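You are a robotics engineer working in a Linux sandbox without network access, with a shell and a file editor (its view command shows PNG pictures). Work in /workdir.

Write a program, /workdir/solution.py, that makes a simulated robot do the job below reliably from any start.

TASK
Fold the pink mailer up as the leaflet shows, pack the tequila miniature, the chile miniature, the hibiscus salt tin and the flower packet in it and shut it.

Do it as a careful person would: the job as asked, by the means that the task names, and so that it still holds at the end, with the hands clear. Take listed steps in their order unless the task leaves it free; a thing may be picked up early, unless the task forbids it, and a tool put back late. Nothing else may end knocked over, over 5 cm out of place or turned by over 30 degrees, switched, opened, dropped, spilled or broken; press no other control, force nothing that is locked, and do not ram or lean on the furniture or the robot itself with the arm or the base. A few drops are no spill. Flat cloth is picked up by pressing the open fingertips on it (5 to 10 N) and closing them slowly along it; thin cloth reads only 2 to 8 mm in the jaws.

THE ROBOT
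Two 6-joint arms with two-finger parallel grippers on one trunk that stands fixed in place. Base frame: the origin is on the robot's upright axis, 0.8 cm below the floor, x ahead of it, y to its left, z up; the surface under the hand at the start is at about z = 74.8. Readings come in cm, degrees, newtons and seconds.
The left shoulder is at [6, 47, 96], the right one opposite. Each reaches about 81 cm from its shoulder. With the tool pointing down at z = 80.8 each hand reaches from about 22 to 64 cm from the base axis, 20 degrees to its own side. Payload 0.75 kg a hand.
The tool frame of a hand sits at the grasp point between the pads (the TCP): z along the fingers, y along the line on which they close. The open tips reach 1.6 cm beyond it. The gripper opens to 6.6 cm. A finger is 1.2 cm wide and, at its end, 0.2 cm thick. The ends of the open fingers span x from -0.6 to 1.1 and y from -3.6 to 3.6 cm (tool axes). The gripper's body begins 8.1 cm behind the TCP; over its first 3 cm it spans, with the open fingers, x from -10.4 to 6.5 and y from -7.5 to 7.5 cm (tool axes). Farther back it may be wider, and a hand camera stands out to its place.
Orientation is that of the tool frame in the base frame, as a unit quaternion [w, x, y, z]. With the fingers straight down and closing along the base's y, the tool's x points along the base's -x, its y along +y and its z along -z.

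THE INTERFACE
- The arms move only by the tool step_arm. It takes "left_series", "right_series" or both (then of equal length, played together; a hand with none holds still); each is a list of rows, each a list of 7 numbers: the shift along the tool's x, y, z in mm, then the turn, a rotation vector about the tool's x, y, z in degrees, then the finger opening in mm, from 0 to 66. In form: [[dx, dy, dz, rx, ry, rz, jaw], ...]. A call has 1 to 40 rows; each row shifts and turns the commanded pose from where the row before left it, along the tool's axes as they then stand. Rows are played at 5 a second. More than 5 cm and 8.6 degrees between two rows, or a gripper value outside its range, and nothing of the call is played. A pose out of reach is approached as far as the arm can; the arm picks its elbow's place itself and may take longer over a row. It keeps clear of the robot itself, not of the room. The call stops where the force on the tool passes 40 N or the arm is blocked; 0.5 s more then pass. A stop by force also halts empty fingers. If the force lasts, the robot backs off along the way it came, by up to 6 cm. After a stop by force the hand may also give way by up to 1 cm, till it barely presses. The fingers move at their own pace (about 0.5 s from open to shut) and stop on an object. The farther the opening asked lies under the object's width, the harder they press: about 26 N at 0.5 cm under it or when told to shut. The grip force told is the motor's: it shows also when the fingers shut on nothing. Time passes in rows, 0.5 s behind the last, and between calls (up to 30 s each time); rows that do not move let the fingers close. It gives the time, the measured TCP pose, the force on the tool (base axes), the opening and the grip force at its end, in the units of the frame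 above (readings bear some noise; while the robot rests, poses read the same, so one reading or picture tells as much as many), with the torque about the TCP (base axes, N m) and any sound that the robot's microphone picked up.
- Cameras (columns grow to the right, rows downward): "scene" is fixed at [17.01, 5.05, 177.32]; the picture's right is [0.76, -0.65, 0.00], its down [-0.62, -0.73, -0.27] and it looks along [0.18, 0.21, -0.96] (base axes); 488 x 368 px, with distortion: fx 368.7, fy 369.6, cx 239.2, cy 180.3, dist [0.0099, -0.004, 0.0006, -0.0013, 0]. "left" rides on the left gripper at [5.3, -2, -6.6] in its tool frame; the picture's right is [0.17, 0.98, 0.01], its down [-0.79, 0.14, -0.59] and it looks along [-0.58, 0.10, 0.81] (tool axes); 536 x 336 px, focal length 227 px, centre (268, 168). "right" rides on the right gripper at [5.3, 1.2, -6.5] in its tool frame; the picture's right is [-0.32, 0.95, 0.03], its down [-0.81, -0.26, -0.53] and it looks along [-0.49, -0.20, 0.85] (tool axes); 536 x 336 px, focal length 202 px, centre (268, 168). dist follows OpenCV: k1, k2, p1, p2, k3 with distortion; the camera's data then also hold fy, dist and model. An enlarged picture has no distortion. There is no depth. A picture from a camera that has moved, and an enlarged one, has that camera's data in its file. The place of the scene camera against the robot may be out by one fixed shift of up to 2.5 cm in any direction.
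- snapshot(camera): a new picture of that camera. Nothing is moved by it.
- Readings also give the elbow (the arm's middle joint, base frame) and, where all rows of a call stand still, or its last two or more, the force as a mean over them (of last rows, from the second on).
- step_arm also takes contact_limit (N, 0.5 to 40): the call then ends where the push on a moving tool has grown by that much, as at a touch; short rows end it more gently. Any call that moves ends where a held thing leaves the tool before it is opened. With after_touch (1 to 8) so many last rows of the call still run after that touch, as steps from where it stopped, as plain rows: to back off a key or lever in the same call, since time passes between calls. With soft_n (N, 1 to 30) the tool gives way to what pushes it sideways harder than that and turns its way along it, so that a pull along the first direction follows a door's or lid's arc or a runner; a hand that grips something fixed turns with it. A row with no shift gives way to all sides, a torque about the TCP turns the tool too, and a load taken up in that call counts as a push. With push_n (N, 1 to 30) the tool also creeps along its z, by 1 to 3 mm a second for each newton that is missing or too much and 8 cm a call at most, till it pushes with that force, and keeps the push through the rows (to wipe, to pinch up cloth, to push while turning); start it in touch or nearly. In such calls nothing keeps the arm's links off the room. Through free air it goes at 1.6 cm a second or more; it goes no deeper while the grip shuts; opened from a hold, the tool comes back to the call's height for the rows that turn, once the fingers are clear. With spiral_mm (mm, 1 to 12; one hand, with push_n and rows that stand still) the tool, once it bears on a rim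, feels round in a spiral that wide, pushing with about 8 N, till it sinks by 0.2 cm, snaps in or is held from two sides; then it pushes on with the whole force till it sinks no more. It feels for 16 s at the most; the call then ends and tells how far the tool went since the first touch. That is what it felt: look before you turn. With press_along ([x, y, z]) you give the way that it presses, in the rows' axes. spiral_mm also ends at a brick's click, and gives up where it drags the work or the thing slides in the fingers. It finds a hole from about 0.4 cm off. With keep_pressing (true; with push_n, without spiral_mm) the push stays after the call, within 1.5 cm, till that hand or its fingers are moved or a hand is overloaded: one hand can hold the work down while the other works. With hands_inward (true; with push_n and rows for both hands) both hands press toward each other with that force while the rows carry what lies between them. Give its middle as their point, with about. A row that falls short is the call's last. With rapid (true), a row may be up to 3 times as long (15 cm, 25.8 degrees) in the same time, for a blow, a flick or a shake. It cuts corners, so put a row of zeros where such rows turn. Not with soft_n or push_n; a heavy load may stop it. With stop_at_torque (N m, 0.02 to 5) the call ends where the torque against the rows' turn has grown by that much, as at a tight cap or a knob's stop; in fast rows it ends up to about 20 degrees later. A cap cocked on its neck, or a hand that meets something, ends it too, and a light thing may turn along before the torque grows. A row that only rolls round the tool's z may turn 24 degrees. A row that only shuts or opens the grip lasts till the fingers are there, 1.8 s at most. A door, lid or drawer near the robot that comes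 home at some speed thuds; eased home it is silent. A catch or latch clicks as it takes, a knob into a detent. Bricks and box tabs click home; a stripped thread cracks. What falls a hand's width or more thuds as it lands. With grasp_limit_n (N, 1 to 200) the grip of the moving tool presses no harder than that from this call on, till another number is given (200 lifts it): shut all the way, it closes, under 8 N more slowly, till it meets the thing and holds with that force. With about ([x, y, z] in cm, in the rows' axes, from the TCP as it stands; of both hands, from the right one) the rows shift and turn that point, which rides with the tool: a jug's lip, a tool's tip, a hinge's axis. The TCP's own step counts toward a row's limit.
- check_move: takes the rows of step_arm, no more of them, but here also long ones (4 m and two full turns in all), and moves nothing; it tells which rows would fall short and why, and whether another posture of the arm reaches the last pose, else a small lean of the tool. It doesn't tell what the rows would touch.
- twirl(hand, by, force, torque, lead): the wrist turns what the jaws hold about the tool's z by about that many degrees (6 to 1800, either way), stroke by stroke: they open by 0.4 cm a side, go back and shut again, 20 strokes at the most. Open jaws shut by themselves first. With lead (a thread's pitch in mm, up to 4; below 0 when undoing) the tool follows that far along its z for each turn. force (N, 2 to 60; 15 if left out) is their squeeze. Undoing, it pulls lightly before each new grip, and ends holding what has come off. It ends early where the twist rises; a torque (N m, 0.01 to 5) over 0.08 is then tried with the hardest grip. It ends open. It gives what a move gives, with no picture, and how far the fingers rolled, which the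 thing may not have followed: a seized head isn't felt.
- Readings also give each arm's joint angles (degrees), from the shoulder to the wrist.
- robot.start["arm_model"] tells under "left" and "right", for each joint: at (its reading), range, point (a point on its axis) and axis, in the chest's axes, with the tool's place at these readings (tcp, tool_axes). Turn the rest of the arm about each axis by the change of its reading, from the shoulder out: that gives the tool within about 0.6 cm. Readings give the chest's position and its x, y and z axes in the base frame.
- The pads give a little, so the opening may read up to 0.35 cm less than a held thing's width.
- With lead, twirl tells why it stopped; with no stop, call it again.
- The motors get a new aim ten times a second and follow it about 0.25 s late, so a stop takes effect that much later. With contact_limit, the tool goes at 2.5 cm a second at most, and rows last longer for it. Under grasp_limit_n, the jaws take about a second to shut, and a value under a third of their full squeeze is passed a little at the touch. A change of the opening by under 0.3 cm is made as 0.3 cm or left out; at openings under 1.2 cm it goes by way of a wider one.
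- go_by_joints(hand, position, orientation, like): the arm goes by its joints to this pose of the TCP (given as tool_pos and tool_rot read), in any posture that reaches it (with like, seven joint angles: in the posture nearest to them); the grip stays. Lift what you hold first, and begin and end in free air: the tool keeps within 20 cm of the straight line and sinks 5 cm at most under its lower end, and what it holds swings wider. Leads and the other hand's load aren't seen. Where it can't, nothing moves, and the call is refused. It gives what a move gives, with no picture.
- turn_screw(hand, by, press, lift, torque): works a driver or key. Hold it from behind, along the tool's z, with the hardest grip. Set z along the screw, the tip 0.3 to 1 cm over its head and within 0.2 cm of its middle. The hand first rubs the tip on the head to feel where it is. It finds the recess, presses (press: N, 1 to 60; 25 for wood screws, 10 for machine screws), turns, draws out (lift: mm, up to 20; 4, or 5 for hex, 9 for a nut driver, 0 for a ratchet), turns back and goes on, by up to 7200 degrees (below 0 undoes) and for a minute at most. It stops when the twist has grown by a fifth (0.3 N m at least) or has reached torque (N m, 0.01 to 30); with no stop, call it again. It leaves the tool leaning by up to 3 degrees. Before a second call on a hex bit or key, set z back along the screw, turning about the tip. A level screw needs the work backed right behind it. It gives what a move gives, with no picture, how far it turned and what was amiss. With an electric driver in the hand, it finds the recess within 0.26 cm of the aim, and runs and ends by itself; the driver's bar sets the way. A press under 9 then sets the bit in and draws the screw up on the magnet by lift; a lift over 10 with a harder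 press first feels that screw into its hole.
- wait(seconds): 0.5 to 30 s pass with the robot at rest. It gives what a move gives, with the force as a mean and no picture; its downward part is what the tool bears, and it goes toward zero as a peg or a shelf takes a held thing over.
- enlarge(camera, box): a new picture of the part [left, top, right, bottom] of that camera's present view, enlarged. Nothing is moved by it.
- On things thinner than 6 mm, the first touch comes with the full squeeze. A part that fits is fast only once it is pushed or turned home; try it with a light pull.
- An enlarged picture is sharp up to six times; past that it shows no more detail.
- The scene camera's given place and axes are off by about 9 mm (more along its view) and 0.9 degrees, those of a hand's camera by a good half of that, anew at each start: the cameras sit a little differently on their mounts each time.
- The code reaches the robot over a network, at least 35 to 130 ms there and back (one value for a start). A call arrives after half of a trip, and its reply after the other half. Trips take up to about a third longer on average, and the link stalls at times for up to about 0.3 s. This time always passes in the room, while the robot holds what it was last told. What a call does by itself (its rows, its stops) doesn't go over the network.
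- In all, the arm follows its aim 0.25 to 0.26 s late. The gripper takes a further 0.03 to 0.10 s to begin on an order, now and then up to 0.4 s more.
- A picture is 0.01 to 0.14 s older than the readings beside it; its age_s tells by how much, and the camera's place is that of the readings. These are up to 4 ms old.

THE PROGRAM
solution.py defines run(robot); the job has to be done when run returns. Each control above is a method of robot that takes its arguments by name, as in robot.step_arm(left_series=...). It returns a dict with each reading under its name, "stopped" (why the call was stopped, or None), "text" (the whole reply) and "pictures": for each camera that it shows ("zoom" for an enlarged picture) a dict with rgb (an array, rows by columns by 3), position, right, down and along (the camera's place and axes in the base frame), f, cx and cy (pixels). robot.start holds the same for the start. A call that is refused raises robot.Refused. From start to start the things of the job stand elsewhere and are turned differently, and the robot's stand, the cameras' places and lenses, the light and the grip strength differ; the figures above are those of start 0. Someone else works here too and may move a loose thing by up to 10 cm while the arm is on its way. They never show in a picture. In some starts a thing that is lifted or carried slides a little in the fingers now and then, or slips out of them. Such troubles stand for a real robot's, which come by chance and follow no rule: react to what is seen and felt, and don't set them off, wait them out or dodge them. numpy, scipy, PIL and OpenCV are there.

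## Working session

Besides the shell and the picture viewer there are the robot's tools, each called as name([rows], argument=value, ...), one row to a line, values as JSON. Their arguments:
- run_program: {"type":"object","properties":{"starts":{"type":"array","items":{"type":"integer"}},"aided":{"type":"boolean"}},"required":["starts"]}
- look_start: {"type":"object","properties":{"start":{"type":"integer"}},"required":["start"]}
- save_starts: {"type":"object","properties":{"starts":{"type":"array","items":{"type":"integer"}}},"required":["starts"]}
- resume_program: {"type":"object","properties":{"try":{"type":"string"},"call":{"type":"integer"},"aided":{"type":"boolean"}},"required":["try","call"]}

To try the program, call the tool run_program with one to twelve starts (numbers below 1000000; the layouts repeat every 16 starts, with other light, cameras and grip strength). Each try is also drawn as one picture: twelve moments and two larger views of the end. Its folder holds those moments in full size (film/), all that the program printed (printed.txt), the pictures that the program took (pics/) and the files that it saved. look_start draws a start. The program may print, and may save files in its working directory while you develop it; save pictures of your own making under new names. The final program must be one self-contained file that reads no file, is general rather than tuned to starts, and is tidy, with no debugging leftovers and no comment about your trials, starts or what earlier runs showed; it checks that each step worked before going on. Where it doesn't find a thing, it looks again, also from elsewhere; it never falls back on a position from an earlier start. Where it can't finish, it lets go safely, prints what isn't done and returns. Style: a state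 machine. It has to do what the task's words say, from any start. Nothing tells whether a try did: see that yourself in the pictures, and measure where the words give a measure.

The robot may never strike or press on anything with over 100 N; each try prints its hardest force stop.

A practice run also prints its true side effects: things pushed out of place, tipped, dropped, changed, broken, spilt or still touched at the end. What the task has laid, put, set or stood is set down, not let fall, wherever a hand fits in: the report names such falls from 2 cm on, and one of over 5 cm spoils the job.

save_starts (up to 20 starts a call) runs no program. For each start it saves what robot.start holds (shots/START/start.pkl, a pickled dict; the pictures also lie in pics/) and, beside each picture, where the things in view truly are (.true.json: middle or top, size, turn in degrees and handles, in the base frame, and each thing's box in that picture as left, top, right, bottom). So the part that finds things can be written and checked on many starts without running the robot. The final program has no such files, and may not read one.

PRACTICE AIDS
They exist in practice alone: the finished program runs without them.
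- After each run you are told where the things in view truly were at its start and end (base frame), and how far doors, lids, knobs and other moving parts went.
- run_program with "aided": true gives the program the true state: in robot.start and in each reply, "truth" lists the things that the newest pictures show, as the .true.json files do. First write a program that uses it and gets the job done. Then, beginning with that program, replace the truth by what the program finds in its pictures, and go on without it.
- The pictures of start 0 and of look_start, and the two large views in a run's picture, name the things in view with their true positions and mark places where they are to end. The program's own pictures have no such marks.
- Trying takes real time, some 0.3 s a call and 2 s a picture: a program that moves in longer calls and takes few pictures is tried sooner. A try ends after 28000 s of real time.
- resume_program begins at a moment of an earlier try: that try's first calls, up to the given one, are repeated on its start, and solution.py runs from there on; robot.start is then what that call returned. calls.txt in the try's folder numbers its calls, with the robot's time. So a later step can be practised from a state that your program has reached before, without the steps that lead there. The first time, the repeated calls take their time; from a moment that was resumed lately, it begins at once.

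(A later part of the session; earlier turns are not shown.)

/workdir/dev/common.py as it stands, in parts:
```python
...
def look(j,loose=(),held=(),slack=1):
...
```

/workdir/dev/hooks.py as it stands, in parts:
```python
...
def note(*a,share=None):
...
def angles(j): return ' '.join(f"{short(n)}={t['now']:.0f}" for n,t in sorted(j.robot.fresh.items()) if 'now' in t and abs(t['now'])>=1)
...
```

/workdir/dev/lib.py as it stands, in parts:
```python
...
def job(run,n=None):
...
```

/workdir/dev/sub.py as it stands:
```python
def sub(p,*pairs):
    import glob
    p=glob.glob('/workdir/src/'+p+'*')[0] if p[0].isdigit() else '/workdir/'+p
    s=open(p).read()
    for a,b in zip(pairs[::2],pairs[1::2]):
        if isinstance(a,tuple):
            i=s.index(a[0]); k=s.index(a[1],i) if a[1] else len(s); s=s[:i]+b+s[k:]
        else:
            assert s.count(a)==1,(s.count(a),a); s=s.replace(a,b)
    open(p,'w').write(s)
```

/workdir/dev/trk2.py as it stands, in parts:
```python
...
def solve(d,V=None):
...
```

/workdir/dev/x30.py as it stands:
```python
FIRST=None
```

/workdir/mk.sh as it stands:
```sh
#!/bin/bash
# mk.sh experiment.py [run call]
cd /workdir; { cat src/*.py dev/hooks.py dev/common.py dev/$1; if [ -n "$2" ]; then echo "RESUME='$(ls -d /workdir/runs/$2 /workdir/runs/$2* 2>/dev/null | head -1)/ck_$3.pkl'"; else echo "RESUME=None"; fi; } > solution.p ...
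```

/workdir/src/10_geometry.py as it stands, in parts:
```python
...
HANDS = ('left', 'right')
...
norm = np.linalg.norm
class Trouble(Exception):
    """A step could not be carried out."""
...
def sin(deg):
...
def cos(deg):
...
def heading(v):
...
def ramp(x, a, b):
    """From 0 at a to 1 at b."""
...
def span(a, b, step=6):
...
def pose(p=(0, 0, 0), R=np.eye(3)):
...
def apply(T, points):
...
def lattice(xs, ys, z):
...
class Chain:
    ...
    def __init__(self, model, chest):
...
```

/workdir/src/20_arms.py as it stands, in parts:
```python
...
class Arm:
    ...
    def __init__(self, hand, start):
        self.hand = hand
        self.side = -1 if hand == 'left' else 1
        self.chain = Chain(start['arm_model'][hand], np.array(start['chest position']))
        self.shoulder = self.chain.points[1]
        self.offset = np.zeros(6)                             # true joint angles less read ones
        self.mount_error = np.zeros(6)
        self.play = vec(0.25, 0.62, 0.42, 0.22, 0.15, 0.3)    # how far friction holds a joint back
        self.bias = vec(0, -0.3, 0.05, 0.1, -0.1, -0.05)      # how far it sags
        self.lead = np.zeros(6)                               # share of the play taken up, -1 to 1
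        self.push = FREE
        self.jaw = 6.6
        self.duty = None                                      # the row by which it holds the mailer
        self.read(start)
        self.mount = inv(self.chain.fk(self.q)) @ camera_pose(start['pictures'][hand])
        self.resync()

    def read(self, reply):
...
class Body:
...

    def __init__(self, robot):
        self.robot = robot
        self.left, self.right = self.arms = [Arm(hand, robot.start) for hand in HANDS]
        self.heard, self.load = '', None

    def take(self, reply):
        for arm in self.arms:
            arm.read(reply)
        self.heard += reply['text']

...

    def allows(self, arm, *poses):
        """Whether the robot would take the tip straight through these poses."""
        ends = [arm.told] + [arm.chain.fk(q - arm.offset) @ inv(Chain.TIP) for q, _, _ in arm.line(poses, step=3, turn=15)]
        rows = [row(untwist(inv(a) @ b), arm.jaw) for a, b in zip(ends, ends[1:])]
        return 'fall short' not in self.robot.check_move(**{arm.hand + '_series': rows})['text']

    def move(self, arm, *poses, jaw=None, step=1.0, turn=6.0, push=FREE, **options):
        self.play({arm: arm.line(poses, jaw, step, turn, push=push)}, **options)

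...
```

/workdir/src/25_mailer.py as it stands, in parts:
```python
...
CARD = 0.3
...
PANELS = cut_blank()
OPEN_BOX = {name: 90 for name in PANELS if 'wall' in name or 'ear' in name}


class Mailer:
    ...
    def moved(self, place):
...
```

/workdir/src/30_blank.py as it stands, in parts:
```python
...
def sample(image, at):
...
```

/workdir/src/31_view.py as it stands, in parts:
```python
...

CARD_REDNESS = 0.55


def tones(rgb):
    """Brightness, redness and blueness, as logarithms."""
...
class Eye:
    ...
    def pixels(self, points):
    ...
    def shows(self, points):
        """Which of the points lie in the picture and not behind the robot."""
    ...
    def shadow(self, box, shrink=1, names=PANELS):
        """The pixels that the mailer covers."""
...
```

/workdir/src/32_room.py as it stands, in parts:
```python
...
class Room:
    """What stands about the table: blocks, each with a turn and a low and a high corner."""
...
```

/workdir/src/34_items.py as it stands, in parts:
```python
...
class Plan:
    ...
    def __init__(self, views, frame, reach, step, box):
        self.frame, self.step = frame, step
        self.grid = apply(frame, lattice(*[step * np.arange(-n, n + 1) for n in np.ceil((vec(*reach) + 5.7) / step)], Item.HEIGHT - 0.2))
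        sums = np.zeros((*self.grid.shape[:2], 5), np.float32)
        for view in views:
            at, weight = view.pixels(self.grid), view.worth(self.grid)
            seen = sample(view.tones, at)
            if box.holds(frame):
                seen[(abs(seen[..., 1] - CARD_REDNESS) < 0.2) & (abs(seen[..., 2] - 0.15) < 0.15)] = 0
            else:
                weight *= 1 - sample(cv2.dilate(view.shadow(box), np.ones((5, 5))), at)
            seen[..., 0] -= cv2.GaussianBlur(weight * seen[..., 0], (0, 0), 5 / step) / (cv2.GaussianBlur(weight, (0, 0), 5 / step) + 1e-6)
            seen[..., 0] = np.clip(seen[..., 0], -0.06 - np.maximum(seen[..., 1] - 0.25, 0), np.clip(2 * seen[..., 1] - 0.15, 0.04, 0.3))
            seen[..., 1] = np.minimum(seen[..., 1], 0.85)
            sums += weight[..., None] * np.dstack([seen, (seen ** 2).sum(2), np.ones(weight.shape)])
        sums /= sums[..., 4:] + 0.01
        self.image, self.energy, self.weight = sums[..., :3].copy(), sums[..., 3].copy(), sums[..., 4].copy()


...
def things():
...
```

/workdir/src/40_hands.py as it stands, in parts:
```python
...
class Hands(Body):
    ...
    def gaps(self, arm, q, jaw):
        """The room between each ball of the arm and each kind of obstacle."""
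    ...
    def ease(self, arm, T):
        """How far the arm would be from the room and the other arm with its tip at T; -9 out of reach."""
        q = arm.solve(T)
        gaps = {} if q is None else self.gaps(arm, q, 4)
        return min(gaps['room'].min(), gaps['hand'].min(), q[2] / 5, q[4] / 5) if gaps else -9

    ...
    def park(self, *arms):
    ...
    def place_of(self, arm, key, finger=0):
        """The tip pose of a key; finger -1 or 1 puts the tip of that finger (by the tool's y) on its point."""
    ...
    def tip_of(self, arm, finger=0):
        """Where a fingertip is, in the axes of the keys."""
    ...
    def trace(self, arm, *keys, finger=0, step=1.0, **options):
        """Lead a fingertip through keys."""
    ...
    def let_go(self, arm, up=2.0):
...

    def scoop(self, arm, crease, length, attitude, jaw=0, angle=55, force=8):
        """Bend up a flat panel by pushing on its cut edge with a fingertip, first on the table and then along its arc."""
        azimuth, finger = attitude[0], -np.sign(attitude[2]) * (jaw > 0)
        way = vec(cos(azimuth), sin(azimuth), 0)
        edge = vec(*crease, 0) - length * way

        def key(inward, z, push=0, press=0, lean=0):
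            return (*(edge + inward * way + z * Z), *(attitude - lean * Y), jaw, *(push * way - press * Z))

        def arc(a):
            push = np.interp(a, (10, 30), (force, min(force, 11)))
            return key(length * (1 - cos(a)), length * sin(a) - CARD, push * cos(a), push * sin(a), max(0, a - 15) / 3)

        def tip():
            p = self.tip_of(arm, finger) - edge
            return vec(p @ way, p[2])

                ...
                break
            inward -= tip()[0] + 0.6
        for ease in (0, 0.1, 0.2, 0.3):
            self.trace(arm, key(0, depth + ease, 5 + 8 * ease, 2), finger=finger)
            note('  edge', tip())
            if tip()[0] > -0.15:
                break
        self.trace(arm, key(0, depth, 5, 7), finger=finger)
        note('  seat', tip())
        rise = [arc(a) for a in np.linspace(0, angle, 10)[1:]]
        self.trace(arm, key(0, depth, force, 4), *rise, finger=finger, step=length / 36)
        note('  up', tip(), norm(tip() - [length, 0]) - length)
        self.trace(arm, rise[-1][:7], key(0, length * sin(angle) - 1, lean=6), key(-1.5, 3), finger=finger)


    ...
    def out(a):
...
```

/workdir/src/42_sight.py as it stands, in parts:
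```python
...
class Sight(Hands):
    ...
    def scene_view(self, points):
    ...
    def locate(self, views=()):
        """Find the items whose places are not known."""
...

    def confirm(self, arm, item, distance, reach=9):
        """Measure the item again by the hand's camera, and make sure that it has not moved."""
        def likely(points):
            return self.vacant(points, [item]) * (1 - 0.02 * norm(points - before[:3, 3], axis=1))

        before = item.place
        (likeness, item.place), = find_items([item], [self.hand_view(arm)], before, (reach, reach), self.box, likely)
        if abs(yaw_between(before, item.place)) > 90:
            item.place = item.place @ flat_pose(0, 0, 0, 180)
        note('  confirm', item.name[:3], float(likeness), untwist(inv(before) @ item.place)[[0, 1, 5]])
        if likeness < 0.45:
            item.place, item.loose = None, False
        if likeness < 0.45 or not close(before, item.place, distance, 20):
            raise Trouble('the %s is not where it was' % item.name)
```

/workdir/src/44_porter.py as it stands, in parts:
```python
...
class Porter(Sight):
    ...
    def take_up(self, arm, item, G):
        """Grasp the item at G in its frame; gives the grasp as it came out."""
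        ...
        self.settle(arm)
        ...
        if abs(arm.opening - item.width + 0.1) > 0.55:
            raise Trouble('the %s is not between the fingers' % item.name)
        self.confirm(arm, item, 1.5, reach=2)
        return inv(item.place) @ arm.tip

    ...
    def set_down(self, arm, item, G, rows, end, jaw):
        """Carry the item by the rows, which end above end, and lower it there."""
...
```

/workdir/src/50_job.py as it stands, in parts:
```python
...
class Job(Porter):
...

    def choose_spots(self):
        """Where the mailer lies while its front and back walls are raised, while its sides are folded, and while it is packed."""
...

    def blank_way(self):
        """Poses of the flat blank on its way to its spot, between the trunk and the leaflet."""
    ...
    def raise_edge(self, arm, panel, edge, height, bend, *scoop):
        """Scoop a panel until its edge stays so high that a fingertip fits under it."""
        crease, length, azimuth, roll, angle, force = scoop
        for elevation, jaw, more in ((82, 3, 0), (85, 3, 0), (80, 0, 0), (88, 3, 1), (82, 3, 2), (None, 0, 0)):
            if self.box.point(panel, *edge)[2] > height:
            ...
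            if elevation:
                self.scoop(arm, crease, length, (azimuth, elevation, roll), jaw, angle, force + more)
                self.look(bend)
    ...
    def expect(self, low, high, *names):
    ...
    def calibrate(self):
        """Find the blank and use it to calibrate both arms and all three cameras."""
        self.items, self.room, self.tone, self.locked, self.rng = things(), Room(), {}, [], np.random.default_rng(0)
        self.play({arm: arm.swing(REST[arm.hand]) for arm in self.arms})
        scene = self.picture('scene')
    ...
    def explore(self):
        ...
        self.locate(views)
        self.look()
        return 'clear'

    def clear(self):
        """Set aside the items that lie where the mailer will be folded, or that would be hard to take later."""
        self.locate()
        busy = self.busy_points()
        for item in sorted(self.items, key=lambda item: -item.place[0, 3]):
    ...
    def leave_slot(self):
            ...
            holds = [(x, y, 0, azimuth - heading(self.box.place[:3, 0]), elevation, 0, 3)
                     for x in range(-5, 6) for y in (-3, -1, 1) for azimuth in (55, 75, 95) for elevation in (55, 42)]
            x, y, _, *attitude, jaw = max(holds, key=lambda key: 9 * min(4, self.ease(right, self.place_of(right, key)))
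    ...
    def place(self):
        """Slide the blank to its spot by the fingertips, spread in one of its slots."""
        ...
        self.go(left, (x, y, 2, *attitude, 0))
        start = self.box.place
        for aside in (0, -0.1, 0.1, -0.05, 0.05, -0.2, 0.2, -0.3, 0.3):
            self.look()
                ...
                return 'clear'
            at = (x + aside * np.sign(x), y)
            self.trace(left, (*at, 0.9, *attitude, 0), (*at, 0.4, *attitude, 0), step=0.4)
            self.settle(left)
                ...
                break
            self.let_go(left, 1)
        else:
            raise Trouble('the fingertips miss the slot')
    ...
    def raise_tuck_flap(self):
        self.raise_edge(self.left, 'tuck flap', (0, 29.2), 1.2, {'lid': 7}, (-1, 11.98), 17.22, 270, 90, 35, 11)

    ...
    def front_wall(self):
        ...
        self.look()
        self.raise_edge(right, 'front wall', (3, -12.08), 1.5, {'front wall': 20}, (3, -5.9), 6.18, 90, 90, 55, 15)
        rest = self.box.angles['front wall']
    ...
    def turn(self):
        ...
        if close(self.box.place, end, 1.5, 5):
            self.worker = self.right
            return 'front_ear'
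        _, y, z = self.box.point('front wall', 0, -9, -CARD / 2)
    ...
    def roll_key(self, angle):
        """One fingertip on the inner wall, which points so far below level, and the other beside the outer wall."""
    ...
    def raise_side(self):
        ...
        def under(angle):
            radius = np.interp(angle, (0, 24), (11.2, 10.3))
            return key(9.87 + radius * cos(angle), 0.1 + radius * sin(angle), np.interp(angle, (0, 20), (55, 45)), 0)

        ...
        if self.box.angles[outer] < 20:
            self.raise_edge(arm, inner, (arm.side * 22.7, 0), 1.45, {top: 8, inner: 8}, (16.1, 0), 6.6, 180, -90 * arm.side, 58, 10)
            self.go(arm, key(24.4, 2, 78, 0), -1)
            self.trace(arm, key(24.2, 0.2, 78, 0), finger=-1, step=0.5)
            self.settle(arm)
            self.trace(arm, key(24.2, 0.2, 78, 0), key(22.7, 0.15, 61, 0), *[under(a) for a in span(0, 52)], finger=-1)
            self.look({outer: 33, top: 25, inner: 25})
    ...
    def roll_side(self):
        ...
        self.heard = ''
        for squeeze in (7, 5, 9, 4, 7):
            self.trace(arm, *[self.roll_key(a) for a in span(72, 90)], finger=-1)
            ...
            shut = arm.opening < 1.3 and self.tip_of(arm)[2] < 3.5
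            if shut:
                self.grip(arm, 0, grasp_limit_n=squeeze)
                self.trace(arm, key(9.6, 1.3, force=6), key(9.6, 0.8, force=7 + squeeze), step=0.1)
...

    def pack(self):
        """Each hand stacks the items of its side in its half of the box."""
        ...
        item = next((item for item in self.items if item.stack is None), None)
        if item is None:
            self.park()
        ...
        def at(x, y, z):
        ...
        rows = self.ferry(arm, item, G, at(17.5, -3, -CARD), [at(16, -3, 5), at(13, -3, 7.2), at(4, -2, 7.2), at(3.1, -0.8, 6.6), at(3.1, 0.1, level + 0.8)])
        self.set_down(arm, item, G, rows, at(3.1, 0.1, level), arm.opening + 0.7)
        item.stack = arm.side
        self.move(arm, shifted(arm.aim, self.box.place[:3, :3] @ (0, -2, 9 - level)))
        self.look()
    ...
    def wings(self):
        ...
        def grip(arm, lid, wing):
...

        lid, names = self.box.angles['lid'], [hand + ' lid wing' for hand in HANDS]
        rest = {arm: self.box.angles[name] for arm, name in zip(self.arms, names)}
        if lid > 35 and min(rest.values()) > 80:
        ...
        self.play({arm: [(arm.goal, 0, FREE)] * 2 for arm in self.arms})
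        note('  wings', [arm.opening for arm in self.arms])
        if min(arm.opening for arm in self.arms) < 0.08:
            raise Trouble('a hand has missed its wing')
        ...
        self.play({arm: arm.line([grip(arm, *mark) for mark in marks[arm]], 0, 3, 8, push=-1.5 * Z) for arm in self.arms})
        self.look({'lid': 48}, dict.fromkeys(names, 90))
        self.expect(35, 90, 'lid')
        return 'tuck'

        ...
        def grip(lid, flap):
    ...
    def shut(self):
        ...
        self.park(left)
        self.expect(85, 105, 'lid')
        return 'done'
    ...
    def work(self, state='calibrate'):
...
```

```bash
cd /workdir && cat dry.py dryall.sh dev/lib.py | head -120; grep -n "ease(" src/*.py
```

```text
#!/usr/bin/env python3
# dry run of solution.py from its checkpoint, no physics: prints clearances per call
import sys,types
src=open('/workdir/solution.py').read(); exec(src)
QUIET='-q' in sys.argv
def note(*a,**k):
    if '-n' in sys.argv: print('   ',*a)
def peek(*a,**k): pass
see_truth=state=peek
def keep(j,name): print('==',name)
DRY=True
class R:
    Refused=KeyError
    start={}; n=0; clock=0; fresh={}; truth={}; tag=''
    def wait(s,**k): pass
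    def snapshot(s,**k): pass
def part(i): return 'tip' if i<24 and i%6<2 else 'fing' if i<24 else 'rail' if i<34 else 'brkt' if i<37 else 'motor' if i<39 else 'cam' if i<41 else 'arm'
def play(self,plan,**o):
    f=sys._getframe(1); who=f.f_code.co_name
    while f.f_code.co_name in('trace','move','travel','go','grip','park'): f=f.f_back
    for arm,rows in plan.items():
        G=[self.gaps(arm,q,jw) for q,jw,_ in rows]; Q=np.array([r[0] for r in rows]); msg=[]
        for k in G[0]:
            g=np.array([x[k] for x in G])
            if k in('mailer','table') and who not in('travel','park'): g[:,[i for i in range(24) if i%6<(2 if k=='table' else 4)]]=9
            r,i=np.unravel_index(g.argmin(),g.shape)
            if g[r,i]<(.3 if k=='table' else -.5 if part(i) in('fing','tip') else 1): msg.append(f'{k}:{part(i)} {g[r,i]:.1f}@{r}')
        if abs(Q[:,4]).min()<14: msg.append(f'q5 {abs(Q[:,4]).min():.0f}')
        if Q[:,2].min()<35: msg.append(f'elbow {Q[:,2].min():.0f}')
        R.clock+=.6+.2*len(rows)
        if msg or not QUIET: print(f'{f.f_code.co_name}:{f.f_lineno} {who} {arm.hand[0]} n={len(rows)}',Q[-1].round().astype(int),*msg)
        self.heard+='click'; arm.goal,arm.jaw,arm.push=rows[-1]; arm.q=arm.goal-arm.offset; arm.lim=o.get('grasp_limit_n',getattr(arm,'lim',200)); arm.opening=arm.jaw if arm.jaw>1.35 or f.f_code.co_name=='leave_slot' else .2 if arm.lim>99 else 4.3
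Body.play=play; Body.wait=lambda s,t:0; Job.expect=Job.confirm=lambda *a,**k:0
j,name=restore(R(),RESUME); experiment(j,name); print('time',R.clock,'cpu',time.process_time())
#!/bin/bash
# dryall.sh state pattern runs...
cd /workdir; st=$1; pat=$2; shift 2
for s in "$@"; do c=$(grep -m1 "=== $st" runs/$s/out.txt | awk '{print $5}' | tr -d ,); echo "## $s"; ./mk.sh x30.py $s $c; ./dry.py -q -n 2>&1 | grep -E "$pat" | cut -c1-150; done
import glob,pickle,json,sys,time
exec(''.join(open(f).read() for f in sorted(glob.glob('/workdir/src/*.py'))))
np.set_printoptions(precision=2,suppress=True,linewidth=200)
def start(n): return pickle.load(open(f'/workdir/shots/{n}/start.pkl','rb'))
def truth(n):
    out={}
    for f in glob.glob(f'/workdir/shots/{n}/pics/*.true.json'):
        d=json.load(open(f)); d=d if isinstance(d,list) else d.get('things',d)
        out.update({t['name']:t for t in d})
    return out
def rundir(a):
    a=str(a)
    if a.startswith('last'): return sorted(glob.glob('/workdir/runs/*'))[-1+int(a[4:] or 0)]
    return sorted(glob.glob(f'/workdir/runs/{int(a):03d}_*' if a.isdigit() else f'/workdir/runs/{a}'))[0]
def log(a): return pickle.load(open(rundir(a)+'/log.pkl','rb'))
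def bgr(p,g=.75): return np.ascontiguousarray((255*(p['rgb'][...,::-1]/255.)**g).astype(np.uint8))
def sheet(ims,cols,out='/workdir/v/a.png'):
    h=max(i.shape[0] for i in ims); w=max(i.shape[1] for i in ims)
    ims=[cv2.copyMakeBorder(i,0,h-i.shape[0],0,w-i.shape[1],0) for i in ims]
    while len(ims)%cols: ims.append(ims[0]*0)
    cv2.imwrite(out,np.vstack([np.hstack(ims[r:r+cols]) for r in range(0,len(ims),cols)]))
def ck(a,n=None):
    f=sorted(glob.glob(rundir(a)+'/ck_*.pkl'),key=lambda p:int(p.split('_')[-1][:-4])); return pickle.load(open(f[-1] if n is None else rundir(a)+f'/ck_{n}.pkl','rb'))
def cam_of(e): return e['fix']@camera_pose(e['pic']) if e['cam']=='scene' else e['arms'][e['cam']]['camera']
class Rb: pass
def rig(run):
    d,arms,st,_=ck(run); r=Rb(); r.start=st; j=Job(r)
    for a,s in zip(j.arms,arms): s.pop('chain'); a.__dict__.update(s)
    j.table=d['table']; j.d=d; return j
def view_of(j,e):
    B=[a.balls(e['arms'][a.hand]['q'],e['arms'][a.hand]['opening']) for a in j.arms]
    return View(e['pic'],cam_of(e),np.vstack([b[0] for b in B]),np.concatenate([b[1] for b in B]),j.tone[e['cam']])
def runs_of(*bs): return [os.path.basename(d) for b in bs for d in sorted(glob.glob(f'/workdir/runs/{int(b):03d}_*'))]
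import os
def old_room(d):
    i=3 if len(d['low'])==4 else 2
    return Room(d['turn'],d['near'],d['right'],d['left'],(heading(d['axes'][i][:,0]),d['low'][i,0],d['high'][i,0]))
def job(run,n=None):
    d,arms,st,name=ck(run,n); r=Rb(); r.start=st; j=Job(r); j.__dict__.update(d); j.box=Mailer(*j.box)
    j.room=old_room(d['room']); j.items=things()
    for i,s in zip(j.items,d['items']): i.__dict__.update(s)
    for a,s in zip(j.arms,arms): s.pop('chain'); a.__dict__.update(s)
    j.worker=getattr(j,d.get('worker','right'))
    if name!='explore': j.choose_spots()
    return j
def note(*a): pass
src/40_hands.py:31:    def ease(self, arm, T):
src/50_job.py:104:            x, y, _, *attitude, jaw = max(holds, key=lambda key: 9 * min(4, self.ease(right, self.place_of(right, key)))
src/50_job.py:106:            note('  hold', x, y, attitude, self.ease(right, self.place_of(right, (x, y, 0, *attitude, jaw))))
```

```bash
cd /workdir && export OMP_NUM_THREADS=1 && cat > dev/t24.py <<'E'
exec(open('/workdir/dev/lib.py').read())
for run,n,roll in (('076_start13',82,90),('076_start13',82,-90)):
    j=job(run,n); left,right=j.arms; j.box=j.box.moved(j.blank_way()[-1])
    T=j.place_of(left,(-9.2,3.1,0,0,90,roll,0)); left.goal=left.solve(T); left.jaw=1.3; out=[]
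    for x in range(-5,9):
      for y in (-5,-3,-1,1):
        for az in (35,55,75,95,115):
          for el in (55,42,32):
            key=(x,y,0,az-heading(j.box.place[:3,0]),el,0,3); P=j.place_of(right,key); q=right.solve(P)
            if q is None: continue
            g=j.gaps(right,q,4); out.append((x,y,az,el,g['room'].min(),g['hand'].min(),q[2]/5,q[4]/5,g['table'][24:].min(),g['own arm'].min(),norm((P-T)[:2,3])))
    o=np.array(out); print(run,roll)
    for cap in (4,4.5,5):
        s=9*np.minimum(np.minimum(o[:,[4,6,7]].min(1),3)/3*cap,np.minimum(o[:,5],cap))-o[:,-1]-99*(o[:,8]<1)
        print(cap); print(o[np.argsort(-s)[:4]])
E
python3 dev/t24.py
```

```text
076_start13 90
4
[[ 2.   -3.   35.   42.    4.03  4.59 18.13  4.78  1.23 24.19  9.44]
 [ 1.   -3.   35.   42.    3.29  5.07 18.23  4.94  1.23 24.17 10.22]
 [ 2.   -5.   35.   42.    3.71  4.69 19.24  4.84  1.23 24.19 10.84]
 [ 3.   -3.   35.   42.    4.82  3.73 18.02  4.62  1.23 24.2   8.7 ]]
4.5
[[ 2.   -3.   35.   42.    4.03  4.59 18.13  4.78  1.23 24.19  9.44]
 [ 1.   -3.   35.   42.    3.29  5.07 18.23  4.94  1.23 24.17 10.22]
 [ 2.   -5.   35.   42.    3.71  4.69 19.24  4.84  1.23 24.19 10.84]
 [ 1.   -5.   55.   42.    5.44  4.61 20.36  3.02  1.23 24.34 11.53]]
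5
[[ 1.   -3.   35.   42.    3.29  5.07 18.23  4.94  1.23 24.17 10.22]
 [ 1.   -5.   35.   42.    3.    5.69 19.34  5.    1.23 24.18 11.53]
 [ 0.   -5.   55.   42.    4.46  5.6  20.5   3.15  1.23 24.33 12.26]
 [-1.   -5.   55.   42.    3.48  6.59 20.63  3.28  1.23 24.33 13.02]]
076_start13 -90
4
[[ 7.   -3.   35.   42.    8.28  4.01 17.45  3.95  1.23 24.25  6.48]
 [ 5.   -3.   75.   42.   11.84  4.03 18.04  3.68  1.23 24.27  7.41]
 [ 6.   -3.   35.   42.    7.38  3.94 17.61  4.12  1.23 24.24  6.89]
 [ 5.   -3.   35.   42.    6.51  4.   17.76  4.28  1.23 24.23  7.41]]
4.5
[[ 8.   -5.   35.   42.    8.79  4.63 18.41  3.82  1.23 24.27  8.19]
 [ 4.   -3.   75.   42.   10.86  4.47 18.3   3.59  1.23 24.28  8.02]
 [ 7.   -5.   35.   42.    7.89  5.26 18.58  4.    1.23 24.26  8.39]
 [ 7.   -5.   75.   42.   12.71  4.69 18.49  4.17  1.23 24.24  8.39]]
5
[[ 7.   -5.   35.   42.    7.89  5.26 18.58  4.    1.23 24.26  8.39]
 [ 6.   -5.   75.   42.   12.4   5.15 18.77  4.09  1.23 24.25  8.71]
 [ 6.   -5.   35.   42.    7.01  5.77 18.74  4.17  1.23 24.25  8.71]
 [ 5.   -5.   75.   42.   11.42  5.59 19.05  4.01  1.23 24.26  9.12]]
```

```bash
cd /workdir && cat > /tmp/e1.py <<'E'
exec(open('/workdir/dev/sub.py').read())
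sub('40',
"return min(gaps['room'].min(), gaps['hand'].min(), q[2] / 5, q[4] / 5) if gaps else -9",
"return min(1.4 * gaps['room'].min(), gaps['hand'].min(), q[2] / 5, q[4] / 3.7) if gaps else -9",
"def scoop(self, arm, crease, length, attitude, jaw=0, angle=55, force=8):","def scoop(self, arm, crease, length, attitude, jaw, angle, force, lift):",
("            push = np.interp(a, (10, 30)","        def tip():"),
"""            push = np.interp(a, (25, 45), (force, min(force, 12)))
            return key(length * (1 - cos(a)), length * sin(a) - CARD, push * cos(a) + lift * sin(a), push * sin(a) - lift * cos(a), max(0, a - 15) / 3)

""",
"        note('  seat', tip())\n","        note('  seat', tip())\n        arm.ground = np.clip(tip()[1] + CARD, 0, 0.2)\n")
sub('20',
"        self.duty = None                                      # the row by which it holds the mailer\n",
"        self.duty = None                                      # the row by which it holds the mailer\n        self.ground = 0                                       # how far above its known height it last felt the table\n",
("    def allows(","    def move("),"")
sub('42',
"(1 - 0.02 * norm(points - before[:3, 3], axis=1))","(1 - 0.2 * ramp(norm(points - before[:3, 3], axis=1), 0.3, 2.3))",
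"    def confirm(self, arm, item, distance, reach=9):",
'''    def contents(self):
        """The colours inside the open box, where the scene camera sees them."""
        points = apply(self.box.place, INSIDE)
        view = self.scene_view(points)
        return np.where(view.shows(points)[:, None], sample(view.tones, view.pixels(points)[None])[0, :, 1:], np.nan)

    def confirm(self, arm, item, distance, reach=9):''')
sub('25',"OPEN_BOX = {name: 90 for name in PANELS if 'wall' in name or 'ear' in name}\n",
"OPEN_BOX = {name: 90 for name in PANELS if 'wall' in name or 'ear' in name}\nINSIDE = lattice(np.arange(-8.5, 9, 0.5), np.arange(-5, 5.5, 0.5), 2).reshape(-1, 3)\n")
sub('31',"CARD_REDNESS = 0.55\n\n\n","")
sub('34',
("            seen = sample(view.tones, at)\n","            seen[..., 0] -= cv2"),
"""            seen = sample(view.tones, at)
            weight *= 1 - sample(cv2.dilate(view.shadow(box), np.ones((5, 5))), at)
""")
sub('44',
"""            raise Trouble('the %s is not between the fingers' % item.name)
        self.confirm(arm, item, 1.5, reach=2)""",
"""            item.place, item.loose = None, False
            raise Trouble('the %s is not between the fingers' % item.name)
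        self.confirm(arm, item, 1.5, reach=1)""")
sub('50',
"crease, length, azimuth, roll, angle, force = scoop","crease, length, azimuth, roll, angle, force, lift = scoop",
"((82, 3, 0), (85, 3, 0), (80, 0, 0), (88, 3, 1), (82, 3, 2), (None, 0, 0))","((82, 3, 0), (85, 3, 1), (80, 0, 1), (88, 3, 2), (82, 3, 3), (None, 0, 0))",
"jaw, angle, force + more)","jaw, angle, force + more, lift)",
"17.22, 270, 90, 35, 11)","17.22, 270, 90, 35, 11, 0)",
"6.18, 90, 90, 55, 15)","6.18, 90, 90, 55, 16, 4)",
"-90 * arm.side, 58, 10)","-90 * arm.side, 58, 11, 0)",
"for x in range(-5, 6) for y in (-3, -1, 1) for azimuth in (55, 75, 95) for elevation in (55, 42)]",
"for x in range(-5, 8) for y in (-4.5, -3, -1) for azimuth in (35, 55, 75) for elevation in (55, 42)]",
"9 * min(4, self.ease(","9 * min(4.6, self.ease(",
"        start = self.box.place\n","        start, drift = self.box.place, 0\n",
"            at = (x + aside * np.sign(x), y)\n","            at = (x + aside - drift, y)\n",
"            self.let_go(left, 1)\n","            drift += 0.6 * (self.tip_of(left)[0] - x - aside)\n            self.let_go(left, 1)\n",
"(0, -0.1, 0.1, -0.05, 0.05, -0.2, 0.2, -0.3, 0.3)","(0, 0, -0.1, 0.1, -0.2, 0.2, 0, -0.3, 0.3)",
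"0.1 + radius * sin(angle), np.interp(angle, (0, 20), (55, 45)), 0)","arm.ground + 0.05 + radius * sin(angle), np.interp(angle, (0, 20), (55, 45)), 0)",
"self.trace(arm, key(24.2, 0.2, 78, 0), finger=-1, step=0.5)","self.trace(arm, key(24.2, arm.ground + 0.15, 78, 0), finger=-1, step=0.5)",
"self.trace(arm, key(24.2, 0.2, 78, 0), key(22.7, 0.15, 61, 0), *","self.trace(arm, key(24.2, arm.ground + 0.15, 78, 0), key(22.7, arm.ground + 0.1, 61, 0), *",
("        for squeeze in (7, 5, 9, 4, 7):","            if shut:\n"),
"""        for squeeze in (7, 5, 9, 4) * 2:
            self.trace(arm, *[self.roll_key(a) for a in span(72, 90)], finger=-1)
            self.grip(arm, 0)
            note('  wall', arm.opening, self.tip_of(arm))
            if arm.opening < 0.4 or self.tip_of(arm)[2] > 3.5:
                raise Trouble('the fingers have missed the ' + inner)
            if arm.opening > 1.3:
                self.trace(arm, key(9.6, 1.8), key(9.8, 1.8, 80), key(9.6, 1.8))
                note('  tilt', arm.opening, self.tip_of(arm))
            shut = arm.opening < 1.3
""",
("""        self.locate()
        item = next(""","        if item is None:"),
"""        self.claim_fallen()
        self.locate()
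        item = next((item for item in self.items if item.stack is None), None)
""",
"    def pack(self):",
'''    def claim_fallen(self):
        """An item that was lost on its way is in the box if the inside of that has changed since it was picked up."""
        if self.on_its_way:
            self.park()
            (item, before), self.on_its_way = self.on_its_way, None
            changed = INSIDE[norm(self.contents() - before, axis=1) > 0.15]
            note('changed', len(changed))
            if len(changed) > 40:
                item.place, item.loose, item.stack = self.box.place @ pose(changed.mean(0)), False, np.sign(changed[:, 0].mean())

    def pack(self):''',
"""        self.set_down(arm, item, G, rows, at(3.1, 0.1, level), arm.opening + 0.7)
        item.stack = arm.side
""","""        self.on_its_way = item, self.contents()
        self.set_down(arm, item, G, rows, at(3.1, 0.1, level), arm.opening + 0.7)
        item.stack, self.on_its_way = arm.side, None
""",
"        self.items, self.room, self.tone, self.locked, self.rng = things(), Room(), {}, [], np.random.default_rng(0)\n","",
"    def choose_spots(self):",
'''    def __init__(self, robot):
        super().__init__(robot)
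        self.items, self.room, self.rng = things(), Room(), np.random.default_rng(0)
        self.tone = {}            # of the table, by camera
        self.locked = []          # creases that the tabs hold square
        self.worker = self.right  # the hand whose side is being folded
        self.on_its_way = None    # the item being packed, and how the box looked without it

    def choose_spots(self):''',
"            self.worker = self.right\n            return 'front_ear'","            return 'front_ear'",
("        lid, names = self.box.angles['lid']","        rest = {arm"),
"""        def check_grips():
            note('  wings', [arm.opening for arm in self.arms])
            if min(arm.opening for arm in self.arms) < 0.08:
                raise Trouble('a wing is not between the fingers')

        lid, names = self.box.angles['lid'], [hand + ' lid wing' for hand in HANDS]
""",
("        note('  wings', [arm.opening for arm in self.arms])\n        if min","        self.look()\n        marks"),"        check_grips()\n",
"""        self.look({'lid': 48}, dict.fromkeys(names, 90))
        self.expect(35, 90, 'lid')
""","""        check_grips()
        self.look(held={'lid': 48, **dict.fromkeys(names, 90)})
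""",
"self.expect(85, 105, 'lid')","self.expect(83, 105, 'lid')")
E
python3 /tmp/e1.py && sed -n '/def wings/,/def leave_wing/p' src/50_job.py && sed -n '/def roll_side/,/def shift_box/p' src/50_job.py | head -32
```

```text
    def wings(self):
        """Twist both wings square and lower the lid until they are inside the walls."""
        def grip(arm, lid, wing):
            name = arm.hand + ' lid wing'
            return self.on_panel(arm, name, {'lid': lid, name: wing}, (12.3, 19.2, -0.15), (-sin(12), -cos(12), 0), (cos(12), -sin(12), 0))

        def check_grips():
            note('  wings', [arm.opening for arm in self.arms])
            if min(arm.opening for arm in self.arms) < 0.08:
                raise Trouble('a wing is not between the fingers')

        lid, names = self.box.angles['lid'], [hand + ' lid wing' for hand in HANDS]
        rest = {arm: self.box.angles[name] for arm, name in zip(self.arms, names)}
        if lid > 35 and min(rest.values()) > 80:
            return 'tuck'
        for arm in self.arms:
            self.travel(arm, grip(arm, lid, rest[arm]) @ pose(-5 * Z), 4)
        self.play({arm: arm.line([grip(arm, lid, rest[arm])]) for arm in self.arms})
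        self.play({arm: [(arm.goal, 0, FREE)] * 2 for arm in self.arms})
        check_grips()
        self.look()
        marks = {arm: [*np.linspace((lid, rest[arm]), (10, 94), 17), *np.linspace((14, 94), (46, 94), 9), (48, 90)] for arm in self.arms}
        self.play({arm: arm.line([grip(arm, *mark) for mark in marks[arm]], 0, 3, 8, push=-1.5 * Z) for arm in self.arms})
        check_grips()
        self.look(held={'lid': 48, **dict.fromkeys(names, 90)})
        return 'tuck'

    def leave_wing(self, arm):
    def roll_side(self):
        """Squeeze the inner wall against the outer one and draw it down until both tabs click into their slots."""
        arm, key = self.worker, self.side_key
        top, inner = self.names('wall top', 'inner wall')
        self.trace(arm, *[self.roll_key(a) for a in span(0, 72)], finger=-1)
        self.heard = ''
        for squeeze in (7, 5, 9, 4) * 2:
            self.trace(arm, *[self.roll_key(a) for a in span(72, 90)], finger=-1)
            self.grip(arm, 0)
            note('  wall', arm.opening, self.tip_of(arm))
            if arm.opening < 0.4 or self.tip_of(arm)[2] > 3.5:
                raise Trouble('the fingers have missed the ' + inner)
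            if arm.opening > 1.3:
                self.trace(arm, key(9.6, 1.8), key(9.8, 1.8, 80), key(9.6, 1.8))
                note('  tilt', arm.opening, self.tip_of(arm))
            shut = arm.opening < 1.3
            if shut:
                self.grip(arm, 0, grasp_limit_n=squeeze)
                self.trace(arm, key(9.6, 1.3, force=6), key(9.6, 0.8, force=7 + squeeze), step=0.1)
                note('  drag', arm.opening, self.tip_of(arm))
            self.relax(arm)
            self.grip(arm, 2.6, grasp_limit_n=200)
            if self.heard.count('click') > 1:
                break
        if not shut:
            raise Trouble('the %s does not go down' % inner)
        self.trace(arm, key(9.5, 2, jaw=3), key(9.5, 8, jaw=3))
        self.look(held={top: 80, inner: 99, 'front wall': 89, 'back wall': 90})
        self.trace(arm, key(9.3, 8), key(9.3, 6.6))
        self.settle(arm)
        self.trace(arm, key(9.3, 6.3, force=3), key(9.3, 6.1, force=8), key(9.3, 6.1, force=8), key(9.3, 6.1, force=15))
        self.let_go(arm, 3)
```

```bash
cd /workdir && cat > dev/x31.py <<'E'
def experiment(j,name):
    j.work(name)
STOP='shift_box'
E
./mk.sh x31.py 076_start3 306 && ./dry.py -q | tail -22
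```

```text
roll_side: the fingers have missed the right inner wall
recover:2173 recover l n=2 [  20   38  114   90   53 -146] mailer:fing -1.3@0
== roll_side
roll_side: the fingers have missed the right inner wall
recover:2173 recover l n=2 [  20   38  114   90   53 -146] mailer:fing -1.3@0
== roll_side
roll_side: the fingers have missed the right inner wall
recover:2173 recover l n=2 [  20   38  114   90   53 -146] mailer:fing -1.3@0
== roll_side
roll_side: the fingers have missed the right inner wall
relax:354 relax l n=2 [  20   38  114   90   53 -146] mailer:fing -1.3@0
withdraw:2162 grip l n=2 [  20   38  114   90   53 -146] mailer:fing -0.8@0
withdraw:2166 withdraw l n=2 [  13   32  117   83   56 -144] mailer:fing -0.7@0
Not done: the step "roll_side" and those after it.
time 84.8 cpu 1.139895468
```

resume_program(try="076_start3", call=306, aided=true)

```text
start 3: the program ran to its end; ended at 724 s after 120 calls; force stops 0; side effects: kit box right side is still touched; kit box right inner is still touched; picture: runs/077_start3/film.png
truly, at the start (base frame, cm): pink mailer middle [50.9, 17.7, 73.8], turned 103.0 degrees; tequila miniature middle [49.1, -16.7, 74.5], turned -115.0 degrees; pink mailer inside top [50.5, 17.6, 73.9], turned 103.0 degrees; chile miniature middle [52.7, 48.9, 74.5], turned 49.0 degrees; hibiscus salt tin middle [28.5, 49.0, 74.6], turned 166.0 degrees; flower packet middle [29.7, -12.2, 74.5], turned -89.0 degrees; pink mailer right inner wall middle [46.7, 36.8, 73.8], turned to 0.0 degrees (shut 90.0, open 0.0); pink mailer right wall top middle [47.4, 33.6, 73.8], turned to 0.0 degrees (shut 90.0, open 0.0); pink mailer right outer wall middle [48.1, 30.3, 73.8], turned to -0.0 degrees (shut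 90.0, open 0.0); pink mailer right back ear middle [39.7, 27.6, 73.8], turned to 0.0 degrees (shut 90.0, open 0.0); pink mailer right front ear middle [56.9, 31.4, 73.8], turned to -0.0 degrees (shut 90.0, open 0.0); pink mailer right lid wing middle [31.1, 24.5, 73.8], turned to 0.0 degrees (shut 90.0, open 0.0); pink mailer left lid wing middle [35.9, 3.1, 73.8], turned to 0.0 degrees (shut 90.0, open 0.0); pink mailer tuck flap middle [25.4, 12.0, 73.8], turned to -0.0 degrees (shut 90.0, open 0.0); pink mailer lid middle [33.6, 13.8, 73.8], turned to -0.0 degrees (shut 90.0, open 0.0); pink mailer back wall middle [42.2, 15.7, 73.8], turned to -0.0 degrees (shut 90.0, open 0.0)
truly, at the end (base frame, cm): pink mailer middle [36.2, 9.3, 73.8], turned -89.0 degrees; tequila miniature middle [49.1, -16.7, 74.5], turned -115.0 degrees; pink mailer inside top [36.6, 9.3, 73.9], turned -89.0 degrees; chile miniature middle [52.7, 48.9, 74.5], turned 49.0 degrees; hibiscus salt tin middle [28.5, 49.0, 74.6], turned 166.0 degrees; flower packet middle [44.7, -24.3, 74.5], turned -28.0 degrees; pink mailer right wall top middle [36.4, -0.2, 79.9], turned to 89.7 degrees (shut 90.0, open 0.0); pink mailer right inner wall middle [36.4, 0.1, 76.9], turned to 90.7 degrees (shut 90.0, open 0.0); pink mailer right outer wall middle [36.4, -0.6, 76.9], turned to 89.6 degrees (shut 90.0, open 0.0); pink mailer right front ear middle [33.1, -0.3, 76.7], turned to 89.5 degrees (shut 90.0, open 0.0); pink mailer left wall top middle [35.9, 18.8, 80.0], turned to 80.1 degrees (shut 90.0, open 0.0); pink mailer left inner wall middle [35.9, 18.4, 77.0], turned to 99.1 degrees (shut 90.0, open 0.0); pink mailer left front ear middle [32.6, 18.7, 76.7], turned to 89.5 degrees (shut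 90.0, open 0.0); pink mailer left outer wall middle [35.9, 19.1, 76.9], turned to 89.6 degrees (shut 90.0, open 0.0); pink mailer left lid wing middle [42.4, 20.4, 85.7], turned to -0.9 degrees (shut 90.0, open 0.0); pink mailer front wall middle [30.2, 9.1, 76.8], turned to 89.7 degrees (shut 90.0, open 0.0)
truly, parts that move: pink mailer right inner wall turns from 90 (shut) to 0 (open) degrees: 0 at the start, -3.7 to 100.6 on the way, 90.7 at the end; pink mailer right wall top turns from 90 (shut) to 0 (open) degrees: 0 at the start, 0 to 98.7 on the way, 89.7 at the end; pink mailer right outer wall turns from 90 (shut) to 0 (open) degrees: -0 at the start, -0 to 90.4 on the way, 89.6 at the end; pink mailer right back ear turns from 90 (shut) to 0 (open) degrees: 0 at the start, -13.7 to 143 on the way, 89.5 at the end; pink mailer right front ear turns from 90 (shut) to 0 (open) degrees: -0 at the start, -13.8 to 152.3 on the way, 89.5 at the end; pink mailer right lid wing turns from 90 (shut) to 0 (open) degrees: 0 at the start, 0 to 0 on the way, 0 at the end; pink mailer left lid wing turns from 90 (shut) to 0 (open) degrees: 0 at the start, -1.5 to 2.1 on the way, -0.9 at the end; pink mailer tuck flap turns from 90 (shut) to 0 (open) degrees: -0 at the start, -10.9 to 9.6 on the way, -1.4 at the end
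```

```bash
cd /workdir && grep -E "===|wall |tilt|drag|TROUBLE|click" runs/077_start3/out.txt | cut -c1-150; sed -i 's/else .2 if arm.lim>99 else 4.3/else .85 if f.f_code.co_name=="roll_side" else .2 if arm.lim>99 else 4.3/; s/Job.expect=Job.confirm=/Job.contents=Job.expect=Job.confirm=/' dry.py
```

```text
  wall 2.26 [ 9.36 -1.05  1.77]
  tilt 1.52 [ 9.87 -1.26  2.  ]
  wall 1.52 [ 9.65 -1.08  1.68]
   >> 316 heard: click, click
  tilt 0.87 [10.14 -1.12  1.73]
  drag 0.93 [10.   -0.92  0.56]
  clicks 2 9.35
=== front_ear at call 334, 559s, cpu 3
=== back_ear at call 354, 598s, cpu 5
=== raise_side at call 361, 624s, cpu 6
=== roll_side at call 404, 698s, cpu 17
  wall 1.89 [ 9.24 -1.5   1.81]
   >> 408 heard: click, click
  tilt 0.87 [ 9.87 -1.71  1.95]
  drag 0.96 [ 9.86 -1.65  0.94]
  clicks 2 9.43
=== shift_box at call 426, 724s, cpu 19
```

```bash
cd /workdir && ./mk.sh x30.py 076_start13 82 && ./dry.py -q -n | grep -v "mailer:" | tail -40 | cut -c1-140; ./mk.sh x30.py
```

```text
== raise_side
      land [-0.55 -0.3 ]
      edge [-0.  -0.3]
      seat [-0.  -0.3]
      up [3.1 5.3] -0.2518481013090694
== roll_side
      wall 0.85 [ 9.65 -1.5   1.4 ]
      drag 0.85 [ 9.6 -1.5  0.8]
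      clicks 11 9.335143155367486
== shift_box
== pack
    pack tequila miniature [ 44.44 -21.42 -54.  ] 2.829965491578861
      grasp tequila miniature 4.3
      down 4.3 [-0.  -0.  -0.1 -0.   0.   0. ]
== pack
    pack chile miniature [50.   45.34 39.  ] 2.943742122798123
      grasp chile miniature 4.3
      down 4.3 [-0.   0.  -0.1 -0.   0.  -0. ]
== pack
    pack hibiscus salt tin [ 51.2 -15.8   0. ] 2.732489539765413
      grasp hibiscus salt tin 4.3
      down 4.3 [-0.  -0.  -0.1 -0.   0.   0. ]
== pack
    pack flower packet [ 34.85  46.31 114.  ] 2.6593705544076407
      grasp flower packet 4.3
      down 4.3 [-0.   0.  -0.1 -0.   0.  -0. ]
== pack
== wings
      wings [0.2, 0.2]
      wings [0.2, 0.2]
== tuck
unpinch:1199 move l n=4 [ 78  26 125 -84  58 146] room:cam 0.7@3
leave_wing:2063 move l n=9 [ 74  12 142 -89  56 149] room:cam 0.9@0
      pinch 0.2
unpinch:1199 move r n=4 [ 81  39  96 -73  63 128] room:cam 0.8@3
== lead_in
== shut
      pressed [ 0.   -4.42  6.28]
== done
time 568.1999999999997 cpu 8.154300928
```

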